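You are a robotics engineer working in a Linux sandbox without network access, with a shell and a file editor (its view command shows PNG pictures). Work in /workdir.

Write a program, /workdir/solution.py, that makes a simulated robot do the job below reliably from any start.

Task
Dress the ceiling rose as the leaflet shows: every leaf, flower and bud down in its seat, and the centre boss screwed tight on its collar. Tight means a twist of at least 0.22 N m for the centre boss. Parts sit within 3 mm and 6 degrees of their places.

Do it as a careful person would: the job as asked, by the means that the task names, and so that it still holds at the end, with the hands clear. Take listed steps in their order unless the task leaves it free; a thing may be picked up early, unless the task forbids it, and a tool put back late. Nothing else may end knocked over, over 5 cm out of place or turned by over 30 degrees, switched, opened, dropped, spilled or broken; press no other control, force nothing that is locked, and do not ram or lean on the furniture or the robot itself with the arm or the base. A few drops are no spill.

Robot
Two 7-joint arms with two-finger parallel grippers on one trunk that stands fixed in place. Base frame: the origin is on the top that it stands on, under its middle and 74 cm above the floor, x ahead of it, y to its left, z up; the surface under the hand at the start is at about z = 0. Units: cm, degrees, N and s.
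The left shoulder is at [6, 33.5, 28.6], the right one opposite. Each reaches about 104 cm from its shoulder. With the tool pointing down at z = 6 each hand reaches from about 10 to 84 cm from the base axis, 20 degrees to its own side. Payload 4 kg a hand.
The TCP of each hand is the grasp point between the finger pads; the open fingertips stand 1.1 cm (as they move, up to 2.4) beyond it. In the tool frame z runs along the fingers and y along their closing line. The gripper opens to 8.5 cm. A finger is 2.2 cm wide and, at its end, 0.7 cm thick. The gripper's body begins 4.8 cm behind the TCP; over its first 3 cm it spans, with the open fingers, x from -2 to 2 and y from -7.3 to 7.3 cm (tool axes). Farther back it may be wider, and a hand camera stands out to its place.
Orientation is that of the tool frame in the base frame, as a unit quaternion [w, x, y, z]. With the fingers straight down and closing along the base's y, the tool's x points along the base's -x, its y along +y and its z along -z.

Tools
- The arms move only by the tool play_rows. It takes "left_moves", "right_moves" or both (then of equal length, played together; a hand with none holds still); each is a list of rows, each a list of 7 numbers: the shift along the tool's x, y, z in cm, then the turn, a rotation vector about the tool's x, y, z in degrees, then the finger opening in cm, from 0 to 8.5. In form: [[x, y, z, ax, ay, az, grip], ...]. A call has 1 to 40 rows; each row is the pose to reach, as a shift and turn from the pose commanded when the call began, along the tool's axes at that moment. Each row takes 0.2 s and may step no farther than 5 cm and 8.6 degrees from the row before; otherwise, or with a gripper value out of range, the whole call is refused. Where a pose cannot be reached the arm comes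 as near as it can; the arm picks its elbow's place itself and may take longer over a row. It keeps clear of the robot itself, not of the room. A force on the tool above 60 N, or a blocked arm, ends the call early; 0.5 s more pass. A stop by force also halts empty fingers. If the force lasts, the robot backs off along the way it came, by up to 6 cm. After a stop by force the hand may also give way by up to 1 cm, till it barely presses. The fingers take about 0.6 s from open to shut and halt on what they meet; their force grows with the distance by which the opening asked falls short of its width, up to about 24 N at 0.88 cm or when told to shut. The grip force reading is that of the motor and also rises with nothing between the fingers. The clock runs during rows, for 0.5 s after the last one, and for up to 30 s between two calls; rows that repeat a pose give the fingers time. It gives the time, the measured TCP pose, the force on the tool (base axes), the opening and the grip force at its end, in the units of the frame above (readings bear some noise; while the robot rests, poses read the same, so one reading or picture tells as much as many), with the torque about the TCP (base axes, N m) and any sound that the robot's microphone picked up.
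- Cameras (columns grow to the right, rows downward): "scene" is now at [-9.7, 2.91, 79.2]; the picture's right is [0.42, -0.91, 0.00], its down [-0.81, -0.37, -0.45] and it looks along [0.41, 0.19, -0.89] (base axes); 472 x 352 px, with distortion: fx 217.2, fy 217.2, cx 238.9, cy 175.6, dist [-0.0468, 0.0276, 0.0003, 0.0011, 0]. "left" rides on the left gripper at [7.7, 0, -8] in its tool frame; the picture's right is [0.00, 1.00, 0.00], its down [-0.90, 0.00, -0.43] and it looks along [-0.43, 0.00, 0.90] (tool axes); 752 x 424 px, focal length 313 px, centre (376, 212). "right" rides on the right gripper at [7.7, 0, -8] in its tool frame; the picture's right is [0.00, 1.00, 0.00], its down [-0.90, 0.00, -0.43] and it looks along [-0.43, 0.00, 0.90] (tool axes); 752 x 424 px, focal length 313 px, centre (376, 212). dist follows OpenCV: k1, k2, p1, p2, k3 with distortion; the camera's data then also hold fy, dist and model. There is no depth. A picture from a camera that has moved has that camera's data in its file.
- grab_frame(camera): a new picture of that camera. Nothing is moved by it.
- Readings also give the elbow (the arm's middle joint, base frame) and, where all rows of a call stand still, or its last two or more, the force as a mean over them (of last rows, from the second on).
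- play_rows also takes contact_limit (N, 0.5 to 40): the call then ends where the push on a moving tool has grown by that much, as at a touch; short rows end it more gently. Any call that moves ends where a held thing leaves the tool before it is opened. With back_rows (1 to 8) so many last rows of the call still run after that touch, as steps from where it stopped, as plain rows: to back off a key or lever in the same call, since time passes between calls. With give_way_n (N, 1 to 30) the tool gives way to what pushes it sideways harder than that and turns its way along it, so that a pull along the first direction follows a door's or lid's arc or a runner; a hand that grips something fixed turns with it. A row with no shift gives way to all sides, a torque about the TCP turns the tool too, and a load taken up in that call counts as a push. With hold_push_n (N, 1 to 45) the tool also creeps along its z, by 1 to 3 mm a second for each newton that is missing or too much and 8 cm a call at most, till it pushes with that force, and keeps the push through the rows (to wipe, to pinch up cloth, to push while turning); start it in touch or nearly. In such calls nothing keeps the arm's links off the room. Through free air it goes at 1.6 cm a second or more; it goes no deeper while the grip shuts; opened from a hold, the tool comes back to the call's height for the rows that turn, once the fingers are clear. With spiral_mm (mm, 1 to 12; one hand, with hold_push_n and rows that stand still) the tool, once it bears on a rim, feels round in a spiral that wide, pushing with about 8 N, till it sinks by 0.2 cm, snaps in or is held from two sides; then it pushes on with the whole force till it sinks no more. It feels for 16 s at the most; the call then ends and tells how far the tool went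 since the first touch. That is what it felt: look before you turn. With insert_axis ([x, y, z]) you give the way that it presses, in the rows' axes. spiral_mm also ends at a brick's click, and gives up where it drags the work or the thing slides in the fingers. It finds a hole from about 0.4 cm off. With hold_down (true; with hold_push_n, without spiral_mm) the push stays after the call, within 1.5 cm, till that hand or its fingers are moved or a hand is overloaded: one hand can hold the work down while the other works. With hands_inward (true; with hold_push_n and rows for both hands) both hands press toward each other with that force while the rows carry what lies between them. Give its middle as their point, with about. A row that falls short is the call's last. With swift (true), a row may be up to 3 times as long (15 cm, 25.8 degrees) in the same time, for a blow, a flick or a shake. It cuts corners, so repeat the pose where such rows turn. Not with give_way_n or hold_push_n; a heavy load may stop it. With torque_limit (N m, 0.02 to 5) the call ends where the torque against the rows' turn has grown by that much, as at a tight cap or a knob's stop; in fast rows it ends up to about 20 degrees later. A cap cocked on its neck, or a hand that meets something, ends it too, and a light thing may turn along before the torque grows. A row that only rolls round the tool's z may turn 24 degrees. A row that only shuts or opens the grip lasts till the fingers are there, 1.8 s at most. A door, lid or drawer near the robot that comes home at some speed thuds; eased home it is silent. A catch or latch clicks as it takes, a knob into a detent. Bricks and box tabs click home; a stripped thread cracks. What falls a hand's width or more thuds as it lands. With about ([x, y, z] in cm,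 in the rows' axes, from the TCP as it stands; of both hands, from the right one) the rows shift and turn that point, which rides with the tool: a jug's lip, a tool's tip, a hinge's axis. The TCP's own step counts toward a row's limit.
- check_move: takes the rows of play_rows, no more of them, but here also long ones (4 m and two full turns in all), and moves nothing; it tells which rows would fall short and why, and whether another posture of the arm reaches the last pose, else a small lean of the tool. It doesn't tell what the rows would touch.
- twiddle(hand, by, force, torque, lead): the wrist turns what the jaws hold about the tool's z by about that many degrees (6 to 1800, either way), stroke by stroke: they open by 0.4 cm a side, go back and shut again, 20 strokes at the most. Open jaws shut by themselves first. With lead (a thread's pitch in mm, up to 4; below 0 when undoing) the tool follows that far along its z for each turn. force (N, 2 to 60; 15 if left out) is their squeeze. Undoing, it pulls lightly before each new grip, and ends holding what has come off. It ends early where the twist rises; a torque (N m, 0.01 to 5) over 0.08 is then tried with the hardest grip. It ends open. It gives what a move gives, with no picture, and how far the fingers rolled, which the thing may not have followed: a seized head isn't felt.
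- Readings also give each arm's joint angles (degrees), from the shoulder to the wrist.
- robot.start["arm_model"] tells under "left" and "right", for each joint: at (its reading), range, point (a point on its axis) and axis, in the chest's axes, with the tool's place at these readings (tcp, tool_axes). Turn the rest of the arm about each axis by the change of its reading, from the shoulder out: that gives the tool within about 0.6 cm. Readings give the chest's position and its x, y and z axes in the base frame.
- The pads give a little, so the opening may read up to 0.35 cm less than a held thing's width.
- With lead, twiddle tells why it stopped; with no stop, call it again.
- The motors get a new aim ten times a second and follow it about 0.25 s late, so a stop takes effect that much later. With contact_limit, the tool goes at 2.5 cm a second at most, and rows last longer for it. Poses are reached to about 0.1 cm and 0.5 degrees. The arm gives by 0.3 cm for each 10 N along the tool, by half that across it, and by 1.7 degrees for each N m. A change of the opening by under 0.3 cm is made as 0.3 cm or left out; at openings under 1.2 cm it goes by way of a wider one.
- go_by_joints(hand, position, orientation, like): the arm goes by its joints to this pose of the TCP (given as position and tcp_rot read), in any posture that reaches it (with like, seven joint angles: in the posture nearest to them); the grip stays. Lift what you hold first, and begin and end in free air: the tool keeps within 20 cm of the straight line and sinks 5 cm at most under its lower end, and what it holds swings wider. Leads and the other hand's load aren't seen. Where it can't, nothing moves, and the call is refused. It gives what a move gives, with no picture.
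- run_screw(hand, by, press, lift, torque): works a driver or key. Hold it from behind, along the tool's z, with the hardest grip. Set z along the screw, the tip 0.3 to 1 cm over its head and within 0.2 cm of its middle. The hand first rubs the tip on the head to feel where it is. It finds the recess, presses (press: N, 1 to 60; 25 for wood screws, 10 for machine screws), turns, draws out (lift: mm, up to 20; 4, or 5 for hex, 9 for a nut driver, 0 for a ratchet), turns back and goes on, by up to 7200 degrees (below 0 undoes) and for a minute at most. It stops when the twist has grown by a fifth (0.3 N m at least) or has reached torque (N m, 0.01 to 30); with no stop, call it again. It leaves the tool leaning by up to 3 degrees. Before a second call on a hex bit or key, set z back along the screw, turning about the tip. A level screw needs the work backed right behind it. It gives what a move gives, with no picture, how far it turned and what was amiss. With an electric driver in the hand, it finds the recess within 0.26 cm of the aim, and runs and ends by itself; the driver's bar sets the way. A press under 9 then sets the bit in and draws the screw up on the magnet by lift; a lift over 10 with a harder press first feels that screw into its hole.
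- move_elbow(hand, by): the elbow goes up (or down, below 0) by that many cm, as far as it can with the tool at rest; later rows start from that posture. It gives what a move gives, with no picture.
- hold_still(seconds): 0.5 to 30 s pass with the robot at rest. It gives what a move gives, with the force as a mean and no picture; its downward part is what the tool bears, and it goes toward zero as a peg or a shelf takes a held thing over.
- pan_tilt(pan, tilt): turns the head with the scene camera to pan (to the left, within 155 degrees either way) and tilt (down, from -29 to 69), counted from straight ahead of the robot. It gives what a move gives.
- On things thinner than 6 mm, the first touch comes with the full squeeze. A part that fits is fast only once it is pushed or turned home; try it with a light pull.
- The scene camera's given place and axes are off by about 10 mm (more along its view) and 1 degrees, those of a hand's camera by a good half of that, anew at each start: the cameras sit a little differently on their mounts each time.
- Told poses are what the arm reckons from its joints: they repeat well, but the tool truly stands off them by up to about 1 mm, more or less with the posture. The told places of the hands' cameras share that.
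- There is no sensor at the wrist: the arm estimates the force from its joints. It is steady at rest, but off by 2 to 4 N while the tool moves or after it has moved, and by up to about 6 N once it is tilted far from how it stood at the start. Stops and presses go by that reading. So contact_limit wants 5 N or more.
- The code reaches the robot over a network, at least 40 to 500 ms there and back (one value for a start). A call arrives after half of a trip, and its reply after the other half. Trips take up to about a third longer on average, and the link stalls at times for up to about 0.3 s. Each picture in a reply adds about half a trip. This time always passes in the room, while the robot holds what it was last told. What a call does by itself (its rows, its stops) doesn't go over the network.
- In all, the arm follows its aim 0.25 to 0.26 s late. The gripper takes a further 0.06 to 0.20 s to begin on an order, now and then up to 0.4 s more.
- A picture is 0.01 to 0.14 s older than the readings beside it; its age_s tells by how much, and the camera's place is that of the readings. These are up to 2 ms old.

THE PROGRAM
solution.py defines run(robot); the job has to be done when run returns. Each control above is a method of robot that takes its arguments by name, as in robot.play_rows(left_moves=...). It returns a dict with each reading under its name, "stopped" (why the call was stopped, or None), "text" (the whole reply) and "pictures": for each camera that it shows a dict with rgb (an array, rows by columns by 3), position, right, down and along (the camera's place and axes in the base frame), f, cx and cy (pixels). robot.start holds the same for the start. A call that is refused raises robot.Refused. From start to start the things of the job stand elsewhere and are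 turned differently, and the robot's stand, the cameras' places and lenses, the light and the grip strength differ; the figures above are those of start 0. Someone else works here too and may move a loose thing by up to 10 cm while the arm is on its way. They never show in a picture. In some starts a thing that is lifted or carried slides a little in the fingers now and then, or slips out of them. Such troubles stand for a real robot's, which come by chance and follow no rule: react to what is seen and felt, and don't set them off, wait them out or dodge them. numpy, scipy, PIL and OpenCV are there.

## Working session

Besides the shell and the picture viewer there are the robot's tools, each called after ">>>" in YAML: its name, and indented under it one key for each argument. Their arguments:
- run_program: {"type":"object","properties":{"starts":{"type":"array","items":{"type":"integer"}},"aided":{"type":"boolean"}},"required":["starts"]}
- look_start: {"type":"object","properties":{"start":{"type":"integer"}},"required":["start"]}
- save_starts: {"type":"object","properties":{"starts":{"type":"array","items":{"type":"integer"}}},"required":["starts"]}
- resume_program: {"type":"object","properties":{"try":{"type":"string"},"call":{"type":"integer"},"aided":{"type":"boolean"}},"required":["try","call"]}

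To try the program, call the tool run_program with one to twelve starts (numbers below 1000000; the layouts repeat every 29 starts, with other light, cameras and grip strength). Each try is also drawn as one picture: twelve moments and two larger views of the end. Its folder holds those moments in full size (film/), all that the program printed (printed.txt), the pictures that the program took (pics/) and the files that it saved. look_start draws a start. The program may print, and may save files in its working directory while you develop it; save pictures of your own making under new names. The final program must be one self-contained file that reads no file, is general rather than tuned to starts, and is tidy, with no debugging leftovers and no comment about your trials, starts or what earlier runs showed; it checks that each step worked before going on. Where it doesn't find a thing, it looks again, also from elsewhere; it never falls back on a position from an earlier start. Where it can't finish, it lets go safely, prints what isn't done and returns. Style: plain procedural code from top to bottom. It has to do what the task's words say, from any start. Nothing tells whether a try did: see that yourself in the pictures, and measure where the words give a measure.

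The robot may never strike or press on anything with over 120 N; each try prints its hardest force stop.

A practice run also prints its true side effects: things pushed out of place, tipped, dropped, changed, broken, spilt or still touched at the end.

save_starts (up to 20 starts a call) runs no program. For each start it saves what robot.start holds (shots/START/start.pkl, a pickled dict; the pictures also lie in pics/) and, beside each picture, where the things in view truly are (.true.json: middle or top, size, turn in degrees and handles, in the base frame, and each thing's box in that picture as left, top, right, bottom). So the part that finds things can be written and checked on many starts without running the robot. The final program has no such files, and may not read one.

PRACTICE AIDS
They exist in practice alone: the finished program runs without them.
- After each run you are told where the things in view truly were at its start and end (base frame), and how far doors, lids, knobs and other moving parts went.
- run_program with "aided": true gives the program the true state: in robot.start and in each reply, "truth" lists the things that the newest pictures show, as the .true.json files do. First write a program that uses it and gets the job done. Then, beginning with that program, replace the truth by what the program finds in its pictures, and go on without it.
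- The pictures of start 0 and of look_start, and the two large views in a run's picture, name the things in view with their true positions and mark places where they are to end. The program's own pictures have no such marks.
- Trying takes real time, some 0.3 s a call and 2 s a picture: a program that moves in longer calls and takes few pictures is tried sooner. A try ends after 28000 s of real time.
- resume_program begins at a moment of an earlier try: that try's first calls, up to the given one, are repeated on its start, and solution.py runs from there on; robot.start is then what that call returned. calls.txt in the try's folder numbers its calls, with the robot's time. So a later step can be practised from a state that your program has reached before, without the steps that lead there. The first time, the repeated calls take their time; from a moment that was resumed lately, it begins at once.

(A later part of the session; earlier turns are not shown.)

>>> run_program:
  starts: [1,3,4,5,7,9,11,14]
  aided: true

```text
start 1: the program ran to its end; ended at 2856 s after 1627 calls; force stops 1, the hardest at 60 N; side effects: none; picture: runs/028_start1/film.png
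truly, at the start (base frame, cm): plaster leaf middle [5.4, 20.3, 1.0], turned 37.0 degrees; plaster flower middle [35.6, -15.3, 1.0], turned -120.0 degrees; plaster bud middle [50.0, -24.7, 1.3], turned -149.0 degrees; plaster leaf middle [49.5, 43.8, 1.0], turned 0.0 degrees; plaster flower middle [13.0, -4.6, 1.0], turned 65.0 degrees; plaster bud middle [40.7, -11.5, 1.3], turned -80.0 degrees; plaster leaf middle [24.3, 36.8, 1.0], turned 102.0 degrees; plaster flower middle [38.0, -33.4, 1.0], turned 101.0 degrees; plaster bud middle [43.3, -19.4, 1.3], turned -93.0 degrees; plaster leaf middle [35.9, 32.7, 1.0], turned 122.0 degrees; plaster flower middle [46.6, -9.4, 1.0], turned -10.0 degrees; plaster bud middle [18.8, -8.4, 1.3], turned 98.0 degrees; plaster flower middle [21.4, -18.9, 1.0], turned -1.0 degrees; plaster bud middle [32.1, -24.6, 1.3], turned 58.0 degrees; plaster flower middle [15.4, -27.9, 1.0], turned 100.0 degrees; plaster bud middle [29.8, -38.8, 1.3], turned -47.0 degrees
truly, at the end (base frame, cm): plaster leaf middle [26.2, 14.6, 3.6], turned 150.0 degrees; plaster flower middle [39.6, 19.6, 3.6], turned -65.0 degrees; plaster bud middle [30.9, 4.5, 3.9], turned -55.0 degrees; plaster leaf middle [34.0, 0.9, 3.6], turned -90.0 degrees; plaster flower middle [39.6, 0.4, 3.6], turned -49.0 degrees; plaster bud middle [37.2, 4.5, 3.9], turned -21.0 degrees; plaster leaf middle [34.0, 18.9, 3.6], turned 90.0 degrees; plaster flower middle [23.0, 10.0, 3.6], turned 128.0 degrees; plaster bud middle [37.1, 15.5, 3.9], turned -143.0 degrees; plaster leaf middle [41.8, 5.5, 3.6], turned -30.0 degrees; plaster flower middle [45.1, 10.0, 3.6], turned -2.0 degrees; plaster bud middle [30.8, 15.6, 3.9], turned -63.0 degrees; plaster leaf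 middle [26.2, 5.4, 3.6], turned -150.0 degrees; plaster flower middle [28.4, 0.5, 3.6], turned 22.0 degrees; plaster bud middle [27.5, 9.9, 3.9], turned 95.0 degrees; plaster leaf middle [41.8, 14.5, 3.6], turned 29.0 degrees
END 1627 223 2855.8 seated 20 cpu 87

start 3: the program ran to its end; ended at 1783 s after 874 calls; force stops 0; side effects: none; picture: runs/028_start3/film.png
truly, at the start (base frame, cm): plaster leaf middle [18.4, 37.1, 1.0], turned -71.0 degrees; plaster flower middle [14.8, -5.3, 1.0], turned 93.0 degrees; plaster bud middle [15.3, -21.1, 1.3], turned 118.0 degrees; plaster leaf middle [27.3, 39.8, 1.0], turned -159.0 degrees; plaster flower middle [39.7, -21.0, 1.0], turned 68.0 degrees; plaster bud middle [4.7, -18.6, 1.3], turned -92.0 degrees; plaster flower middle [13.7, 1.2, 1.0], turned 144.0 degrees; plaster bud middle [44.2, -31.9, 1.3], turned 118.0 degrees; plaster leaf middle [42.9, 45.4, 1.0], turned -5.0 degrees; plaster flower middle [21.3, -22.1, 1.0], turned 149.0 degrees; plaster bud middle [49.3, -17.0, 1.3], turned 101.0 degrees; plaster leaf middle [30.2, 55.4, 1.0], turned -42.0 degrees; plaster flower middle [28.1, -8.1, 1.0], turned -38.0 degrees; plaster bud middle [46.7, -21.2, 1.3], turned 19.0 degrees; plaster leaf middle [54.9, 43.7, 1.0], turned -68.0 degrees; plaster flower middle [54.7, -21.7, 1.0], turned 119.0 degrees
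truly, at the end (base frame, cm): plaster leaf middle [18.4, 37.1, 1.0], turned -71.0 degrees; plaster flower middle [14.8, -5.3, 1.0], turned 93.0 degrees; plaster bud middle [27.7, 10.0, 3.9], turned 114.0 degrees; plaster leaf middle [27.3, 39.8, 1.0], turned -159.0 degrees; plaster flower middle [39.7, -21.0, 1.0], turned 68.0 degrees; plaster bud middle [37.3, 15.6, 3.9], turned -90.0 degrees; plaster leaf middle [10.0, 49.2, 1.0], turned -118.0 degrees; plaster flower middle [13.7, 1.2, 1.0], turned 144.0 degrees; plaster bud middle [30.9, 15.5, 3.9], turned -74.0 degrees; plaster leaf middle [42.9, 45.4, 1.0], turned -5.0 degrees; plaster flower middle [21.3, -22.1, 1.0], turned 149.0 degrees; plaster bud middle [30.9, 4.5, 3.9], turned 91.0 degrees; plaster leaf middle [30.2, 55.4, 1.0], turned -42.0 degrees; plaster flower middle [28.1, -8.1, 1.0], turned -38.0 degrees; plaster bud middle [56.3, 25.2, 0.8], turned 155.0 degrees; plaster leaf middle [54.9, 43.7, 1.0], turned -68.0 degrees
Not finished: a bud could not be brought to its seat. Still empty: bud 1, leaf 1, leaf 2, leaf 3, leaf 4, leaf 5, leaf 6, flower 1, flower 2, flower 3, flower 4, flower 5, flower 6
END 874 137 1783.0 seated 7 cpu 54

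start 4: the program ran to its end; ended at 1895 s after 1020 calls; force stops 0; side effects: none; picture: runs/028_start4/film.png
truly, at the start (base frame, cm): plaster leaf middle [43.7, 31.3, 1.0], turned -76.0 degrees; plaster flower middle [43.3, -46.3, 1.0], turned 104.0 degrees; plaster bud middle [33.7, -31.1, 1.3], turned -137.0 degrees; plaster leaf middle [45.9, 45.6, 1.0], turned -97.0 degrees; plaster flower middle [33.9, -24.3, 1.0], turned -164.0 degrees; plaster leaf middle [18.4, 40.9, 1.0], turned 81.0 degrees; plaster flower middle [26.1, -25.4, 1.0], turned 152.0 degrees; plaster bud middle [13.3, -28.4, 1.3], turned -104.0 degrees; plaster leaf middle [32.8, 20.4, 1.0], turned 56.0 degrees; plaster flower middle [13.0, 4.7, 1.0], turned 76.0 degrees; plaster bud middle [39.4, -17.1, 1.3], turned -117.0 degrees; plaster leaf middle [14.3, 20.1, 1.0], turned -169.0 degrees; plaster flower middle [12.3, -2.6, 1.0], turned 117.0 degrees; plaster leaf middle [58.4, 23.7, 1.0], turned 72.0 degrees; plaster flower middle [47.9, -33.0, 1.0], turned 127.0 degrees; plaster bud middle [30.4, -39.6, 1.3], turned 11.0 degrees
truly, at the end (base frame, cm): plaster leaf middle [43.7, 31.3, 1.0], turned -76.0 degrees; plaster flower middle [43.3, -46.3, 1.0], turned 104.0 degrees; plaster bud middle [37.3, -5.6, 3.9], turned -173.0 degrees; plaster leaf middle [45.9, 45.6, 1.0], turned -97.0 degrees; plaster flower middle [33.9, -24.3, 1.0], turned -164.0 degrees; plaster bud middle [37.3, 5.6, 3.9], turned -122.0 degrees; plaster leaf middle [18.4, 40.9, 1.0], turned 81.0 degrees; plaster flower middle [26.1, -25.4, 1.0], turned 152.0 degrees; plaster bud middle [6.3, 0.7, 0.9], turned -135.0 degrees; plaster leaf middle [32.8, 20.4, 1.0], turned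 56.0 degrees; plaster flower middle [13.0, 4.7, 1.0], turned 76.0 degrees; plaster bud middle [30.9, 5.5, 3.9], turned -85.0 degrees; plaster leaf middle [14.3, 20.1, 1.0], turned -169.0 degrees; plaster flower middle [12.3, -2.6, 1.0], turned 117.0 degrees; plaster bud middle [27.7, -0.1, 3.9], turned -71.0 degrees; plaster leaf middle [58.4, 23.7, 1.0], turned 72.0 degrees
Not finished: a bud could not be brought to its seat. Still empty: bud 5, leaf 1, leaf 2, leaf 3, leaf 4, leaf 5, leaf 6, flower 1, flower 2, flower 3, flower 4, flower 5, flower 6
END 1020 150 1894.9 seated 7 cpu 69

start 5: the program ran to its end; ended at 2772 s after 1644 calls; force stops 0; side effects: none; picture: runs/028_start5/film.png
truly, at the start (base frame, cm): plaster leaf middle [41.0, 52.1, 1.0], turned 175.0 degrees; plaster flower middle [9.8, 22.6, 1.0], turned 9.0 degrees; plaster bud middle [21.7, -12.6, 1.3], turned -49.0 degrees; plaster leaf middle [36.3, 42.3, 1.0], turned 150.0 degrees; plaster flower middle [14.3, 10.6, 1.0], turned 144.0 degrees; plaster bud middle [42.8, -2.6, 1.3], turned -97.0 degrees; plaster leaf middle [44.7, 43.1, 1.0], turned -91.0 degrees; plaster flower middle [50.9, -12.9, 1.0], turned -3.0 degrees; plaster bud middle [23.3, -0.3, 1.3], turned 37.0 degrees; plaster flower middle [37.5, -8.5, 1.0], turned 20.0 degrees; plaster bud middle [34.2, 1.3, 1.3], turned -55.0 degrees; plaster leaf middle [26.1, 46.9, 1.0], turned -94.0 degrees; plaster flower middle [13.1, -17.5, 1.0], turned -104.0 degrees; plaster bud middle [7.3, 6.5, 1.3], turned -17.0 degrees; plaster leaf middle [44.5, 59.8, 1.0], turned -39.0 degrees; plaster flower middle [52.6, -1.3, 1.0], turned 150.0 degrees
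truly, at the end (base frame, cm): plaster leaf middle [41.8, 24.5, 3.6], turned 29.0 degrees; plaster flower middle [28.5, 29.5, 3.6], turned 36.0 degrees; plaster bud middle [30.8, 25.6, 3.9], turned 125.0 degrees; plaster leaf middle [41.9, 15.5, 3.6], turned -31.0 degrees; plaster flower middle [36.8, 17.0, 4.1], turned -165.0 degrees; plaster bud middle [30.7, 14.4, 3.9], turned -142.0 degrees; plaster leaf middle [26.2, 24.4, 3.6], turned 150.0 degrees; plaster flower middle [28.5, 10.4, 3.6], turned -16.0 degrees; plaster bud middle [40.3, 20.0, 3.9], turned 49.0 degrees; plaster leaf middle [34.0, 29.1, 3.6], turned 90.0 degrees; plaster flower middle [39.5, 10.5, 3.6], turned 88.0 degrees; plaster bud middle [37.2, 14.4, 3.9], turned -11.0 degrees; plaster leaf middle [26.2, 15.5, 3.6], turned -150.0 degrees; plaster flower middle [39.6, 29.6, 3.6], turned -41.0 degrees; plaster bud middle [30.4, 19.8, 3.4], turned -168.0 degrees; plaster leaf middle [34.0, 10.9, 3.6], turned -90.0 degrees
Not finished: a bud could not be brought to its seat. Still empty: bud 4, flower 1
END 1644 232 2772.2 seated 18 cpu 109

start 7: the program ran to its end; ended at 3127 s after 2024 calls; force stops 1, the hardest at 60 N; side effects: none; picture: runs/028_start7/film.png
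truly, at the start (base frame, cm): plaster leaf middle [5.2, 15.0, 1.0], turned -130.0 degrees; plaster flower middle [31.2, -33.2, 1.0], turned 25.0 degrees; plaster bud middle [24.1, -38.0, 1.3], turned -42.0 degrees; plaster leaf middle [23.9, 12.0, 1.0], turned -131.0 degrees; plaster flower middle [39.0, -39.5, 1.0], turned -165.0 degrees; plaster bud middle [53.5, -23.4, 1.3], turned -166.0 degrees; plaster leaf middle [26.2, 34.9, 1.0], turned -38.0 degrees; plaster flower middle [40.5, -52.9, 1.0], turned -141.0 degrees; plaster bud middle [36.0, -45.6, 1.3], turned 4.0 degrees; plaster leaf middle [38.4, 35.5, 1.0], turned -166.0 degrees; plaster flower middle [17.6, -30.3, 1.0], turned -4.0 degrees; plaster bud middle [51.0, -41.7, 1.3], turned 116.0 degrees; plaster leaf middle [49.8, 16.1, 1.0], turned -60.0 degrees; plaster bud middle [37.7, -29.6, 1.3], turned 116.0 degrees; plaster leaf middle [40.1, 14.0, 1.0], turned 95.0 degrees; plaster flower middle [51.5, -33.8, 1.0], turned -88.0 degrees
truly, at the end (base frame, cm): plaster leaf middle [34.0, -18.9, 3.6], turned -90.0 degrees; plaster flower middle [28.5, -19.6, 3.6], turned 84.0 degrees; plaster bud middle [40.4, -10.0, 3.9], turned -145.0 degrees; plaster leaf middle [41.8, -14.5, 3.6], turned -31.0 degrees; plaster flower middle [28.5, -0.4, 3.6], turned -122.0 degrees; plaster bud middle [27.6, -10.0, 3.9], turned 46.0 degrees; plaster leaf middle [26.2, -14.5, 3.6], turned -150.0 degrees; plaster flower middle [39.5, -19.6, 3.6], turned -21.0 degrees; plaster bud middle [37.7, -11.2, 3.4], turned 17.0 degrees; plaster leaf middle [41.8, -5.5, 3.6], turned 30.0 degrees; plaster flower middle [45.1, -10.1, 3.6], turned -40.0 degrees; plaster bud middle [37.1, -15.6, 3.9], turned -71.0 degrees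; plaster leaf middle [26.2, -5.6, 3.6], turned 150.0 degrees; plaster flower middle [39.5, -0.5, 3.6], turned -137.0 degrees; plaster bud middle [30.7, -15.5, 3.9], turned 16.0 degrees; plaster leaf middle [34.0, -1.0, 3.6], turned 90.0 degrees
Not finished: a bud could not be brought to its seat. Still empty: bud 2
END 2024 283 3127.2 seated 19 cpu 118

start 9: the program ran to its end; ended at 1969 s after 1158 calls; force stops 0; side effects: none; picture: runs/028_start9/film.png
truly, at the start (base frame, cm): plaster leaf middle [6.5, 12.7, 1.0], turned -68.0 degrees; plaster flower middle [46.8, -28.3, 1.0], turned -42.0 degrees; plaster bud middle [56.7, -41.1, 1.3], turned -167.0 degrees; plaster leaf middle [24.9, 22.9, 1.0], turned 110.0 degrees; plaster flower middle [35.2, -26.7, 1.0], turned 167.0 degrees; plaster bud middle [37.3, -44.9, 1.3], turned 3.0 degrees; plaster leaf middle [23.6, 39.7, 1.0], turned -157.0 degrees; plaster flower middle [17.1, -23.8, 1.0], turned -145.0 degrees; plaster bud middle [32.2, -43.3, 1.3], turned -87.0 degrees; plaster leaf middle [34.4, 21.3, 1.0], turned -10.0 degrees; plaster flower middle [42.2, -35.3, 1.0], turned 18.0 degrees; plaster bud middle [44.1, 19.5, 1.3], turned 85.0 degrees; plaster leaf middle [44.8, 41.1, 1.0], turned 59.0 degrees; plaster flower middle [22.0, -30.5, 1.0], turned -142.0 degrees; plaster bud middle [53.6, 5.0, 1.3], turned -150.0 degrees; plaster leaf middle [30.7, 32.2, 1.0], turned 176.0 degrees
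truly, at the end (base frame, cm): plaster leaf middle [41.9, -4.5, 3.6], turned -30.0 degrees; plaster flower middle [45.0, 0.0, 3.6], turned -44.0 degrees; plaster leaf middle [33.9, 8.9, 3.6], turned 90.0 degrees; plaster flower middle [23.1, -0.1, 3.6], turned 56.0 degrees; plaster bud middle [27.6, -0.1, 3.9], turned 89.0 degrees; plaster leaf middle [26.2, 4.4, 3.6], turned 150.0 degrees; plaster flower middle [28.6, -9.6, 3.6], turned -145.0 degrees; plaster leaf middle [34.0, -9.0, 3.6], turned -90.0 degrees; plaster flower middle [28.5, 9.5, 3.6], turned 12.0 degrees; plaster leaf middle [26.2, -4.5, 3.6], turned -150.0 degrees; plaster flower middle [39.6, -9.6, 3.6], turned -97.0 degrees; plaster leaf middle [41.8, 4.4, 3.6], turned 30.0 degrees; plaster flower middle [39.5, 9.5, 3.6], turned -176.0 degrees; fluted collar middle [33.9, -0.1, 3.3], turned -6.0 degrees; centre boss middle [34.0, 0.0, 6.5], turned 10.0 degrees
END 1158 155 1968.6 seated 20 cpu 60

start 11: the program ran to its end; ended at 2052 s after 1184 calls; force stops 0; side effects: none; picture: runs/028_start11/film.png
truly, at the start (base frame, cm): plaster leaf middle [10.2, 5.5, 1.0], turned -179.0 degrees; plaster flower middle [34.0, -24.7, 1.0], turned -86.0 degrees; plaster bud middle [22.7, -42.2, 1.3], turned -118.0 degrees; plaster leaf middle [29.1, 34.9, 1.0], turned -6.0 degrees; plaster flower middle [33.1, -34.8, 1.0], turned -62.0 degrees; plaster bud middle [24.9, -37.9, 1.3], turned -61.0 degrees; plaster flower middle [40.9, -20.7, 1.0], turned -159.0 degrees; plaster bud middle [45.1, -28.9, 1.3], turned -14.0 degrees; plaster leaf middle [35.4, 24.1, 1.0], turned -59.0 degrees; plaster flower middle [13.1, -25.6, 1.0], turned -146.0 degrees; plaster bud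 middle [44.9, -34.7, 1.3], turned -173.0 degrees; plaster leaf middle [50.1, 39.6, 1.0], turned -120.0 degrees; plaster flower middle [30.7, -18.3, 1.0], turned 156.0 degrees; plaster bud middle [49.3, -21.7, 1.3], turned -106.0 degrees; plaster leaf middle [14.3, 21.7, 1.0], turned 23.0 degrees; plaster flower middle [10.5, -13.0, 1.0], turned -39.0 degrees
truly, at the end (base frame, cm): plaster leaf middle [33.9, 9.0, 3.6], turned 90.0 degrees; plaster flower middle [28.6, 9.6, 3.6], turned -33.0 degrees; plaster bud middle [37.2, 5.5, 3.9], turned -134.0 degrees; plaster leaf middle [41.7, -4.5, 3.6], turned -31.0 degrees; plaster flower middle [45.0, 0.0, 3.6], turned 106.0 degrees; plaster bud middle [37.1, -5.5, 3.9], turned 142.0 degrees; plaster leaf middle [26.3, -4.5, 3.6], turned -150.0 degrees; plaster flower middle [39.6, -9.5, 3.6], turned -134.0 degrees; plaster bud middle [40.5, 0.0, 3.9], turned -4.0 degrees; plaster leaf middle [34.1, -9.0, 3.6], turned -90.0 degrees; plaster flower middle [23.0, 0.2, 3.5], turned 124.0 degrees; plaster bud middle [30.7, -5.6, 3.9], turned -34.0 degrees; plaster leaf middle [41.8, 4.5, 3.6], turned 30.0 degrees; plaster flower middle [39.5, 9.5, 3.6], turned -116.0 degrees; plaster bud middle [30.9, 5.5, 3.9], turned -16.0 degrees; plaster leaf middle [26.1, 4.5, 3.6], turned 150.0 degrees
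END 1184 170 2052.4 seated 20 cpu 69

start 14: the program ran to its end; ended at 3491 s after 1692 calls; force stops 0; side effects: none; picture: runs/028_start14/film.png
truly, at the start (base frame, cm): plaster leaf middle [14.5, 29.7, 1.0], turned -86.0 degrees; plaster flower middle [33.0, -29.3, 1.0], turned 118.0 degrees; plaster bud middle [47.0, -32.9, 1.3], turned -64.0 degrees; plaster leaf middle [31.8, 35.9, 1.0], turned 17.0 degrees; plaster flower middle [18.8, -21.9, 1.0], turned 170.0 degrees; plaster bud middle [33.7, -44.4, 1.3], turned 114.0 degrees; plaster leaf middle [10.9, 10.2, 1.0], turned -177.0 degrees; plaster flower middle [33.7, -22.0, 1.0], turned 61.0 degrees; plaster bud middle [30.5, -39.9, 1.3], turned 169.0 degrees; plaster leaf middle [42.6, 28.1, 1.0], turned -102.0 degrees; plaster flower middle [58.1, -32.9, 1.0], turned -121.0 degrees; plaster bud middle [22.5, -45.2, 1.3], turned -127.0 degrees; plaster leaf middle [24.8, 22.9, 1.0], turned -141.0 degrees; plaster flower middle [14.3, -6.6, 1.0], turned -14.0 degrees; plaster bud middle [39.8, -34.3, 1.3], turned 171.0 degrees; plaster leaf middle [18.6, 40.6, 1.0], turned 171.0 degrees
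truly, at the end (base frame, cm): plaster leaf middle [26.1, -4.5, 3.6], turned -150.0 degrees; plaster flower middle [28.5, -9.5, 3.6], turned 119.0 degrees; plaster bud middle [37.3, -5.5, 3.9], turned 89.0 degrees; plaster leaf middle [41.8, 4.6, 3.6], turned 30.0 degrees; plaster flower middle [45.0, 0.0, 3.6], turned 123.0 degrees; plaster bud middle [27.6, 0.0, 3.9], turned -160.0 degrees; plaster leaf middle [26.2, 4.4, 3.6], turned 150.0 degrees; plaster flower middle [39.5, -9.5, 3.6], turned 73.0 degrees; plaster bud middle [37.2, 5.5, 3.9], turned -131.0 degrees; plaster leaf middle [41.7, -4.5, 3.6], turned -30.0 degrees; plaster flower middle [22.9, 0.0, 3.6], turned -14.0 degrees; plaster bud middle [40.5, 0.1, 3.9], turned -90.0 degrees; plaster leaf middle [33.9, 9.0, 3.6], turned 90.0 degrees; plaster flower middle [48.8, -25.8, 0.9], turned 153.0 degrees; plaster bud middle [30.7, 5.6, 3.9], turned -176.0 degrees; plaster leaf middle [33.9, -8.9, 3.6], turned -90.0 degrees
Not finished: a flower could not be brought to its seat. Still empty: flower 2
END 1692 234 3490.7 seated 19 cpu 94
```

```bash
cd /workdir; sed -i 's/return \[:800\]//' lg.py; python3 lg.py 028 | sed 's/np.float64//g; s/array//g; s/  */ /g' | cut -c1-300 | awk 'length>0' > v/l.txt; wc v/l.txt; for s in 3 4 14 11; do awk "/===== 028_start$s /{f=1;print;next} /=====/{f=0} f" v/l.txt | head -24; done
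```

```text
  130  4182 20536 v/l.txt
===== 028_start3 MOVE c214 p36 t411 boss1>0 left [36.1 35.4] pitch26 w3.55 -> [42. 54.] s2.5 | NOTE 228 play_rows stopped in row 5 (left hand): the held thing left the tool | SEARCH 229 38 [36.1 35.8 7.2] | loose 19 seated 1
 boss [0.55] ['750.0', '630.0', '1.0']
MOVE c300 p45 t706 bud left [ 46.9 -21.1] pitch0 w1.80 -> 1 s3.4 | INJECT bud [12.8 1.5] z 10.4 | SEARCH 323 47 [46.8 11.4 10.4] | seen1 bud 0>1 [55.2 26.7] 0.90 0.050 true bud d[-0.11 -0.01] z-0.3 tilt94 | loose 18 seated 2
MOVE c484 p69 t1042 bud1>0 left [55.2 26.7] pitch38 w1.80 -> [50. 34.] s0.8 | SEARCH 507 71 [55.1 26.8 0. ] | stray p78 bud [56.1 24.8 0.2] top2.2 0.44 true bud d[0.15 0.38] z-0.3 tilt94 | loose 13 seated 7 | PICK FAILED 535 8.52
AT ROSE 609 92 seated 7 missing ['bud'] | seen4 bud 0>1 [56.3 25.2] 0.87 0.078 true bud d[-0.05 0.03] z-0.3 tilt94
AT ROSE 692 106 seated 7 missing []
AT ROSE 777 121 seated 7 missing []
AT ROSE 865 137 seated 7 missing []
Not finished: a bud could not be brought to its seat. Still empty: bud 1, leaf 1, leaf 2, leaf 3, leaf 4, leaf 5, leaf 6, flower 1, flower 2, flower 3, flower 4, flower 5
clean moves 6 spirals 1 by table 1
===== 028_start4 MOVE c190 p33 t327 collar right [34.2 32.1] pitch0 w5.60 -> 0 s2.7 | INJECT collar [-10.2 -10.6] z 8.9 | SEARCH 216 35 [ 23.8 -10.6 8.9] | loose 20 seated 0
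MOVE c223 p37 t384 collar left [ 16.7 -15.6] pitch0 w5.60 -> 0 s2.3 | NOTE 250 play_rows stopped in row 5 (left hand): the held thing left the tool | SEARCH 251 39 [ 16.6 -15.5 6.5] | loose 20 seated 0
 boss [0.59] ['740.0', '630.0', '22.0']
MOVE c495 p66 t981 bud left [ 13.2 -28.4] pitch30 w1.80 -> [ 10. -12.] s1.9 | seen1 bud 0>1 [ 12.6 -28.9] 0.95 0.045 true bud d[0.68 0.55] z0.0 tilt0 | sink 0.04
MOVE c532 p71 t1056 bud left [ 10. -12.] pitch0 w1.80 -> 1 s3.3 | INJECT bud [-15.5 1.5] z 10.6 | SEARCH 549 73 [18.4 1.5 10.6] | stray p80 bud [27.7 -0. 2.6] top5.2 -0.19 true bud d[-0.02 -0.06] z2.6 tilt0 | stray p87 bud [27.6 -0. 2.1] top4.6 -0.15 true bud d[ 0.09 -0.06] z2.6 tilt0
AT ROSE 607 87 seated 6 missing ['bud'] | loose 13 seated 6
AT ROSE 755 107 seated 7 missing ['bud']
AT ROSE 836 121 seated 7 missing ['bud']
AT ROSE 924 136 seated 7 missing ['bud']
AT ROSE 1011 150 seated 7 missing ['bud']
Not finished: a bud could not be brought to its seat. Still empty: bud 5, leaf 1, leaf 2, leaf 3, leaf 4, leaf 5, leaf 6, flower 1, flower 2, flower 3, flower 4, flower 5
clean moves 6 spirals 1 by table 2
===== 028_start14 MOVE c188 p31 t379 collar left [52. 39.7] pitch0 w5.60 -> 0 s2.6 | INJECT collar [ 7.3 10.5] z 9.7 | SEARCH 210 33 [41.2 10.5 9.7] | stray p40 collar [46.3 14.2 0.9] top2.4 0.75 | loose 20 seated 0
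MOVE c236 p40 t479 collar-1>-1 left [46.3 14.2] pitch32 w5.65 -> [50. 24.] s3.3 | sink 0.16 | SEARCH 250 40 [50. 24.1 0. ] | loose 20 seated 0
MOVE c260 p42 t528 collar left [50.1 23.7] pitch0 w5.60 -> 0 s3.0 | sink 0.02 | felt True 0.02 | sits False inf 0.49 0.176 | seen1 collar 0>0 [34.1 0. ] 0.65 0.202 | seen1 collar 0>0 [34.1 0. ] 0.79 0.207
AT ROSE 299 48 seated 1 missing []
 boss [0.5] ['780.0', '604.0', '1.0']
MOVE c389 p53 t927 bud left [ 27.2 -27.1] pitch0 w1.80 -> 2 s3.5 | INJECT bud [-13.4 3.9] z 10.6 | SEARCH 408 55 [20.6 4. 10.6] | loose 18 seated 2
MOVE c488 p65 t1122 bud right [16. 5.8] pitch0 w1.80 -> 4 s3.2 | seen1 bud 0>1 [16. 6.1] 1.00 0.026 true bud d[ 0.2 -0.02] z-0.3 tilt94 | seen4 bud 0>1 [16. 6.1] 1.00 0.061 true bud d[ 0.2 -0.01] z-0.3 tilt94 | PICK FAILED 506 3.12
MOVE c751 p99 t1631 leaf left [31.9 36.2] pitch8 w4.00 -> 0 s2.2 | INJECT leaf [16.1 1.5] z 10.0 | SEARCH 779 101 [50.1 1.6 10. ] | loose 9 seated 11
MOVE c896 p115 t1927 leaf right [50.8 -1.3] pitch0 w7.60 -> [ 50. -24.] s1.1 | seen1 leaf 0>1 [49.8 -1.8] 0.91 0.114 true leaf d[1.05 0.02] z-0.5 tilt29 | seen4 leaf 0>0 [50.5 -1.9] 0.77 0.185 true leaf d[0.31 0.07] z-0.5 tilt29 | sink 0.09
MOVE c1127 p144 t2375 flower left [14.2 -6.3] pitch0 w3.40 -> 1 s2.6 | INJECT flower [15. -4.7] z 10.2 | SEARCH 1147 146 [49. -4.7 10.2] | stray p153 flower [51.7 -2.9 -0.1] top2.9 0.68 true flower d[-0.1 0.06] z-0.5 tilt168 | loose 1 seated 19
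MOVE c1173 p153 t2460 flower-1>-1 right [51.7 -2.9] pitch33 w3.48 -> [ 42. -24.] s0.8 | sink -0.02 | SEARCH 1206 153 [ 42. -23.9 0. ] | loose 1 seated 19
MOVE c1214 p155 t2546 flower right [ 42. -23.7] pitch0 w3.40 -> 1 s2.6 | seen1 flower 0>2 [ 41.8 -23.6] 1.00 0.031 true flower d[ 0.31 -0.07] z-0.5 tilt168 | seen4 flower 0>2 [ 41.8 -23.7] 1.00 0.058 true flower d[ 0.3 -0.05] z-0.5 tilt168 | PICK FAILED 1236 4.67
MOVE c1257 p161 t2636 flower1>0 right [ 50. -27.9] pitch26 w3.40 -> [ 50. -28.] s3.2 | seen1 flower 1>2 [ 48.5 -25.7] 0.99 0.053 true flower d[ 0.29 -0.11] z-0.5 tilt168 | seen4 flower 1>2 [ 48.5 -25.7] 1.00 0.076 true flower d[ 0.29 -0.06] z-0.5 tilt168 | SEARCH 1278 165 [ 50. -27.9 0. ]
AT ROSE 1293 169 seated 19 missing ['flower'] | loose 1 seated 19 | PICK FAILED 1293 8.51
AT ROSE 1385 184 seated 19 missing ['flower']
AT ROSE 1486 200 seated 19 missing ['flower'] | stray p220 flower [44.2 13.3 0. ] top3.4 -0.19
AT ROSE 1596 220 seated 19 missing ['flower']
AT ROSE 1684 234 seated 19 missing ['flower']
Not finished: a flower could not be brought to its seat. Still empty: flower 2
clean moves 17 spirals 4 by table 5
===== 028_start11 MOVE c231 p38 t385 boss left [54.1 20. ] pitch0 w3.55 -> 0 s3.5 | NOTE 242 play_rows stopped in row 4 (left hand): the held thing left the tool | SEARCH 243 40 [54.3 20. 7.7] | loose 19 seated 1
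 boss [0.55] ['780.0', '604.0', '172.0']
MOVE c315 p49 t660 bud right [ 44.3 -45.4] pitch0 w1.80 -> 4 s2.9 | INJECT bud [-7.3 6.1] z 10.4 | SEARCH 344 51 [26.7 6.2 10.3] | stray p58 bud [24.3 5.1 2.6] top4.5 0.74 | loose 17 seated 3
MOVE c373 p58 t745 bud-1>-1 right [24.3 5.1] pitch63 w1.79 -> [26. 24.] s3.2 | sink 0.08 | SEARCH 390 58 [26.1 24. 0. ] | loose 17 seated 3
MOVE c454 p68 t875 bud right [26. 24.1] pitch0 w1.80 -> 3 s3.3 | seen1 bud 0>1 [26.2 23.6] 1.00 0.038 | seen4 bud 0>1 [26.2 23.6] 1.00 0.053 | PICK FAILED 475 3.16
MOVE c651 p94 t1202 leaf left [28.9 35.3] pitch8 w4.00 -> 5 s2.6 | NOTE 667 play_rows stopped in row 5 (left hand): the held thing left the tool | SEARCH 668 96 [30. 35. 7.2] | loose 10 seated 10
MOVE c698 p102 t1274 leaf right [14. 21.6] pitch0 w4.00 -> 2 s2.4 | INJECT leaf [-13.6 1.2] z 9.6 | SEARCH 734 104 [20.4 1.2 9.6] | loose 9 seated 11
MOVE c1008 p140 t1766 flower left [ 13. -25.7] pitch8 w3.40 -> 3 s1.0 | INJECT flower [11.1 -1.7] z 10.2 | SEARCH 1028 142 [45.3 -1.7 10.2] | stray p149 flower [ 53. -11.1 0.1] top3.2 0.67 true flower d[-0.15 -0.07] z-0.4 tilt169 | loose 1 seated 19
MOVE c1055 p149 t1849 flower-1>-1 left [ 53. -11.1] pitch59 w3.54 -> [ 46. -24.] s0.9 | NOTE 1062 play_rows stopped in row 5 (left hand): the held thing left the tool | SEARCH 1063 149 [ 52.2 -11.3 7.8] | loose 1 seated 19
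AT ROSE 1138 164 seated 19 missing []
MOVE c1138 p164 t1975 flower right [ 52.9 -11.1] pitch8 w3.40 -> 3 s0.6 | sink 0.00 | felt True 0.00 | sits True 0.10 0.94 0.104 true flower d[0.05 0.16] z2.1 tilt168
clean moves 18 spirals 3 by table 3
```

```bash
cd /workdir; ls; wc -l src/*.py; cat build.sh; ls runs | tail -20
```

```text
ba.py
build.sh
c11.npy
c11i.npy
c11r.npy
collect.py
cov.py
dev.py
drops.py
e1.py
e2.py
e3.py
e4.py
e5.py
e6.py
e7.py
ed.py
ex1.py
ex2.py
ex3.py
ex4.py
exp.sh
fitm.py
geo.py
hooks.py
inh.py
leaf.py
lg.py
lib0.py
lib1.py
lib2.py
lib3.py
mont.py
p.py
p1.py
p2.py
p3.py
p4.py
p5.py
pics
ribs.py
runs
sh.py
sheet.py
sheet2.py
shots
solution.py
src
src_v1
src_v2
start0
t.py
t1.py
t10.py
t2.py
t3.py
t4.py
t5.py
t6.py
t7.py
t8.py
t9.py
tk.py
tr.py
v
  132 src/a_head.py
   97 src/b_arm.py
  194 src/c_pic.py
  360 src/c_qparts.py
  164 src/d_move.py
  250 src/e_world.py
  211 src/f_plan.py
  226 src/g_work.py
   59 src/h_run.py
 1693 total
cd /workdir; cat src/[a-z]_*.py > solution.py; [ "$1" = final ] || cat hooks.py >> solution.py; python3 -c "import ast;ast.parse(open('solution.py').read())"; python3 -m pyflakes solution.py 2>/dev/null | head
025_start7
025_start8
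025_start9
026_start1
026_start11
026_start14
026_start3
026_start4
026_start5
026_start7
026_start9
027_start1
028_start1
028_start11
028_start14
028_start3
028_start4
028_start5
028_start7
028_start9
```

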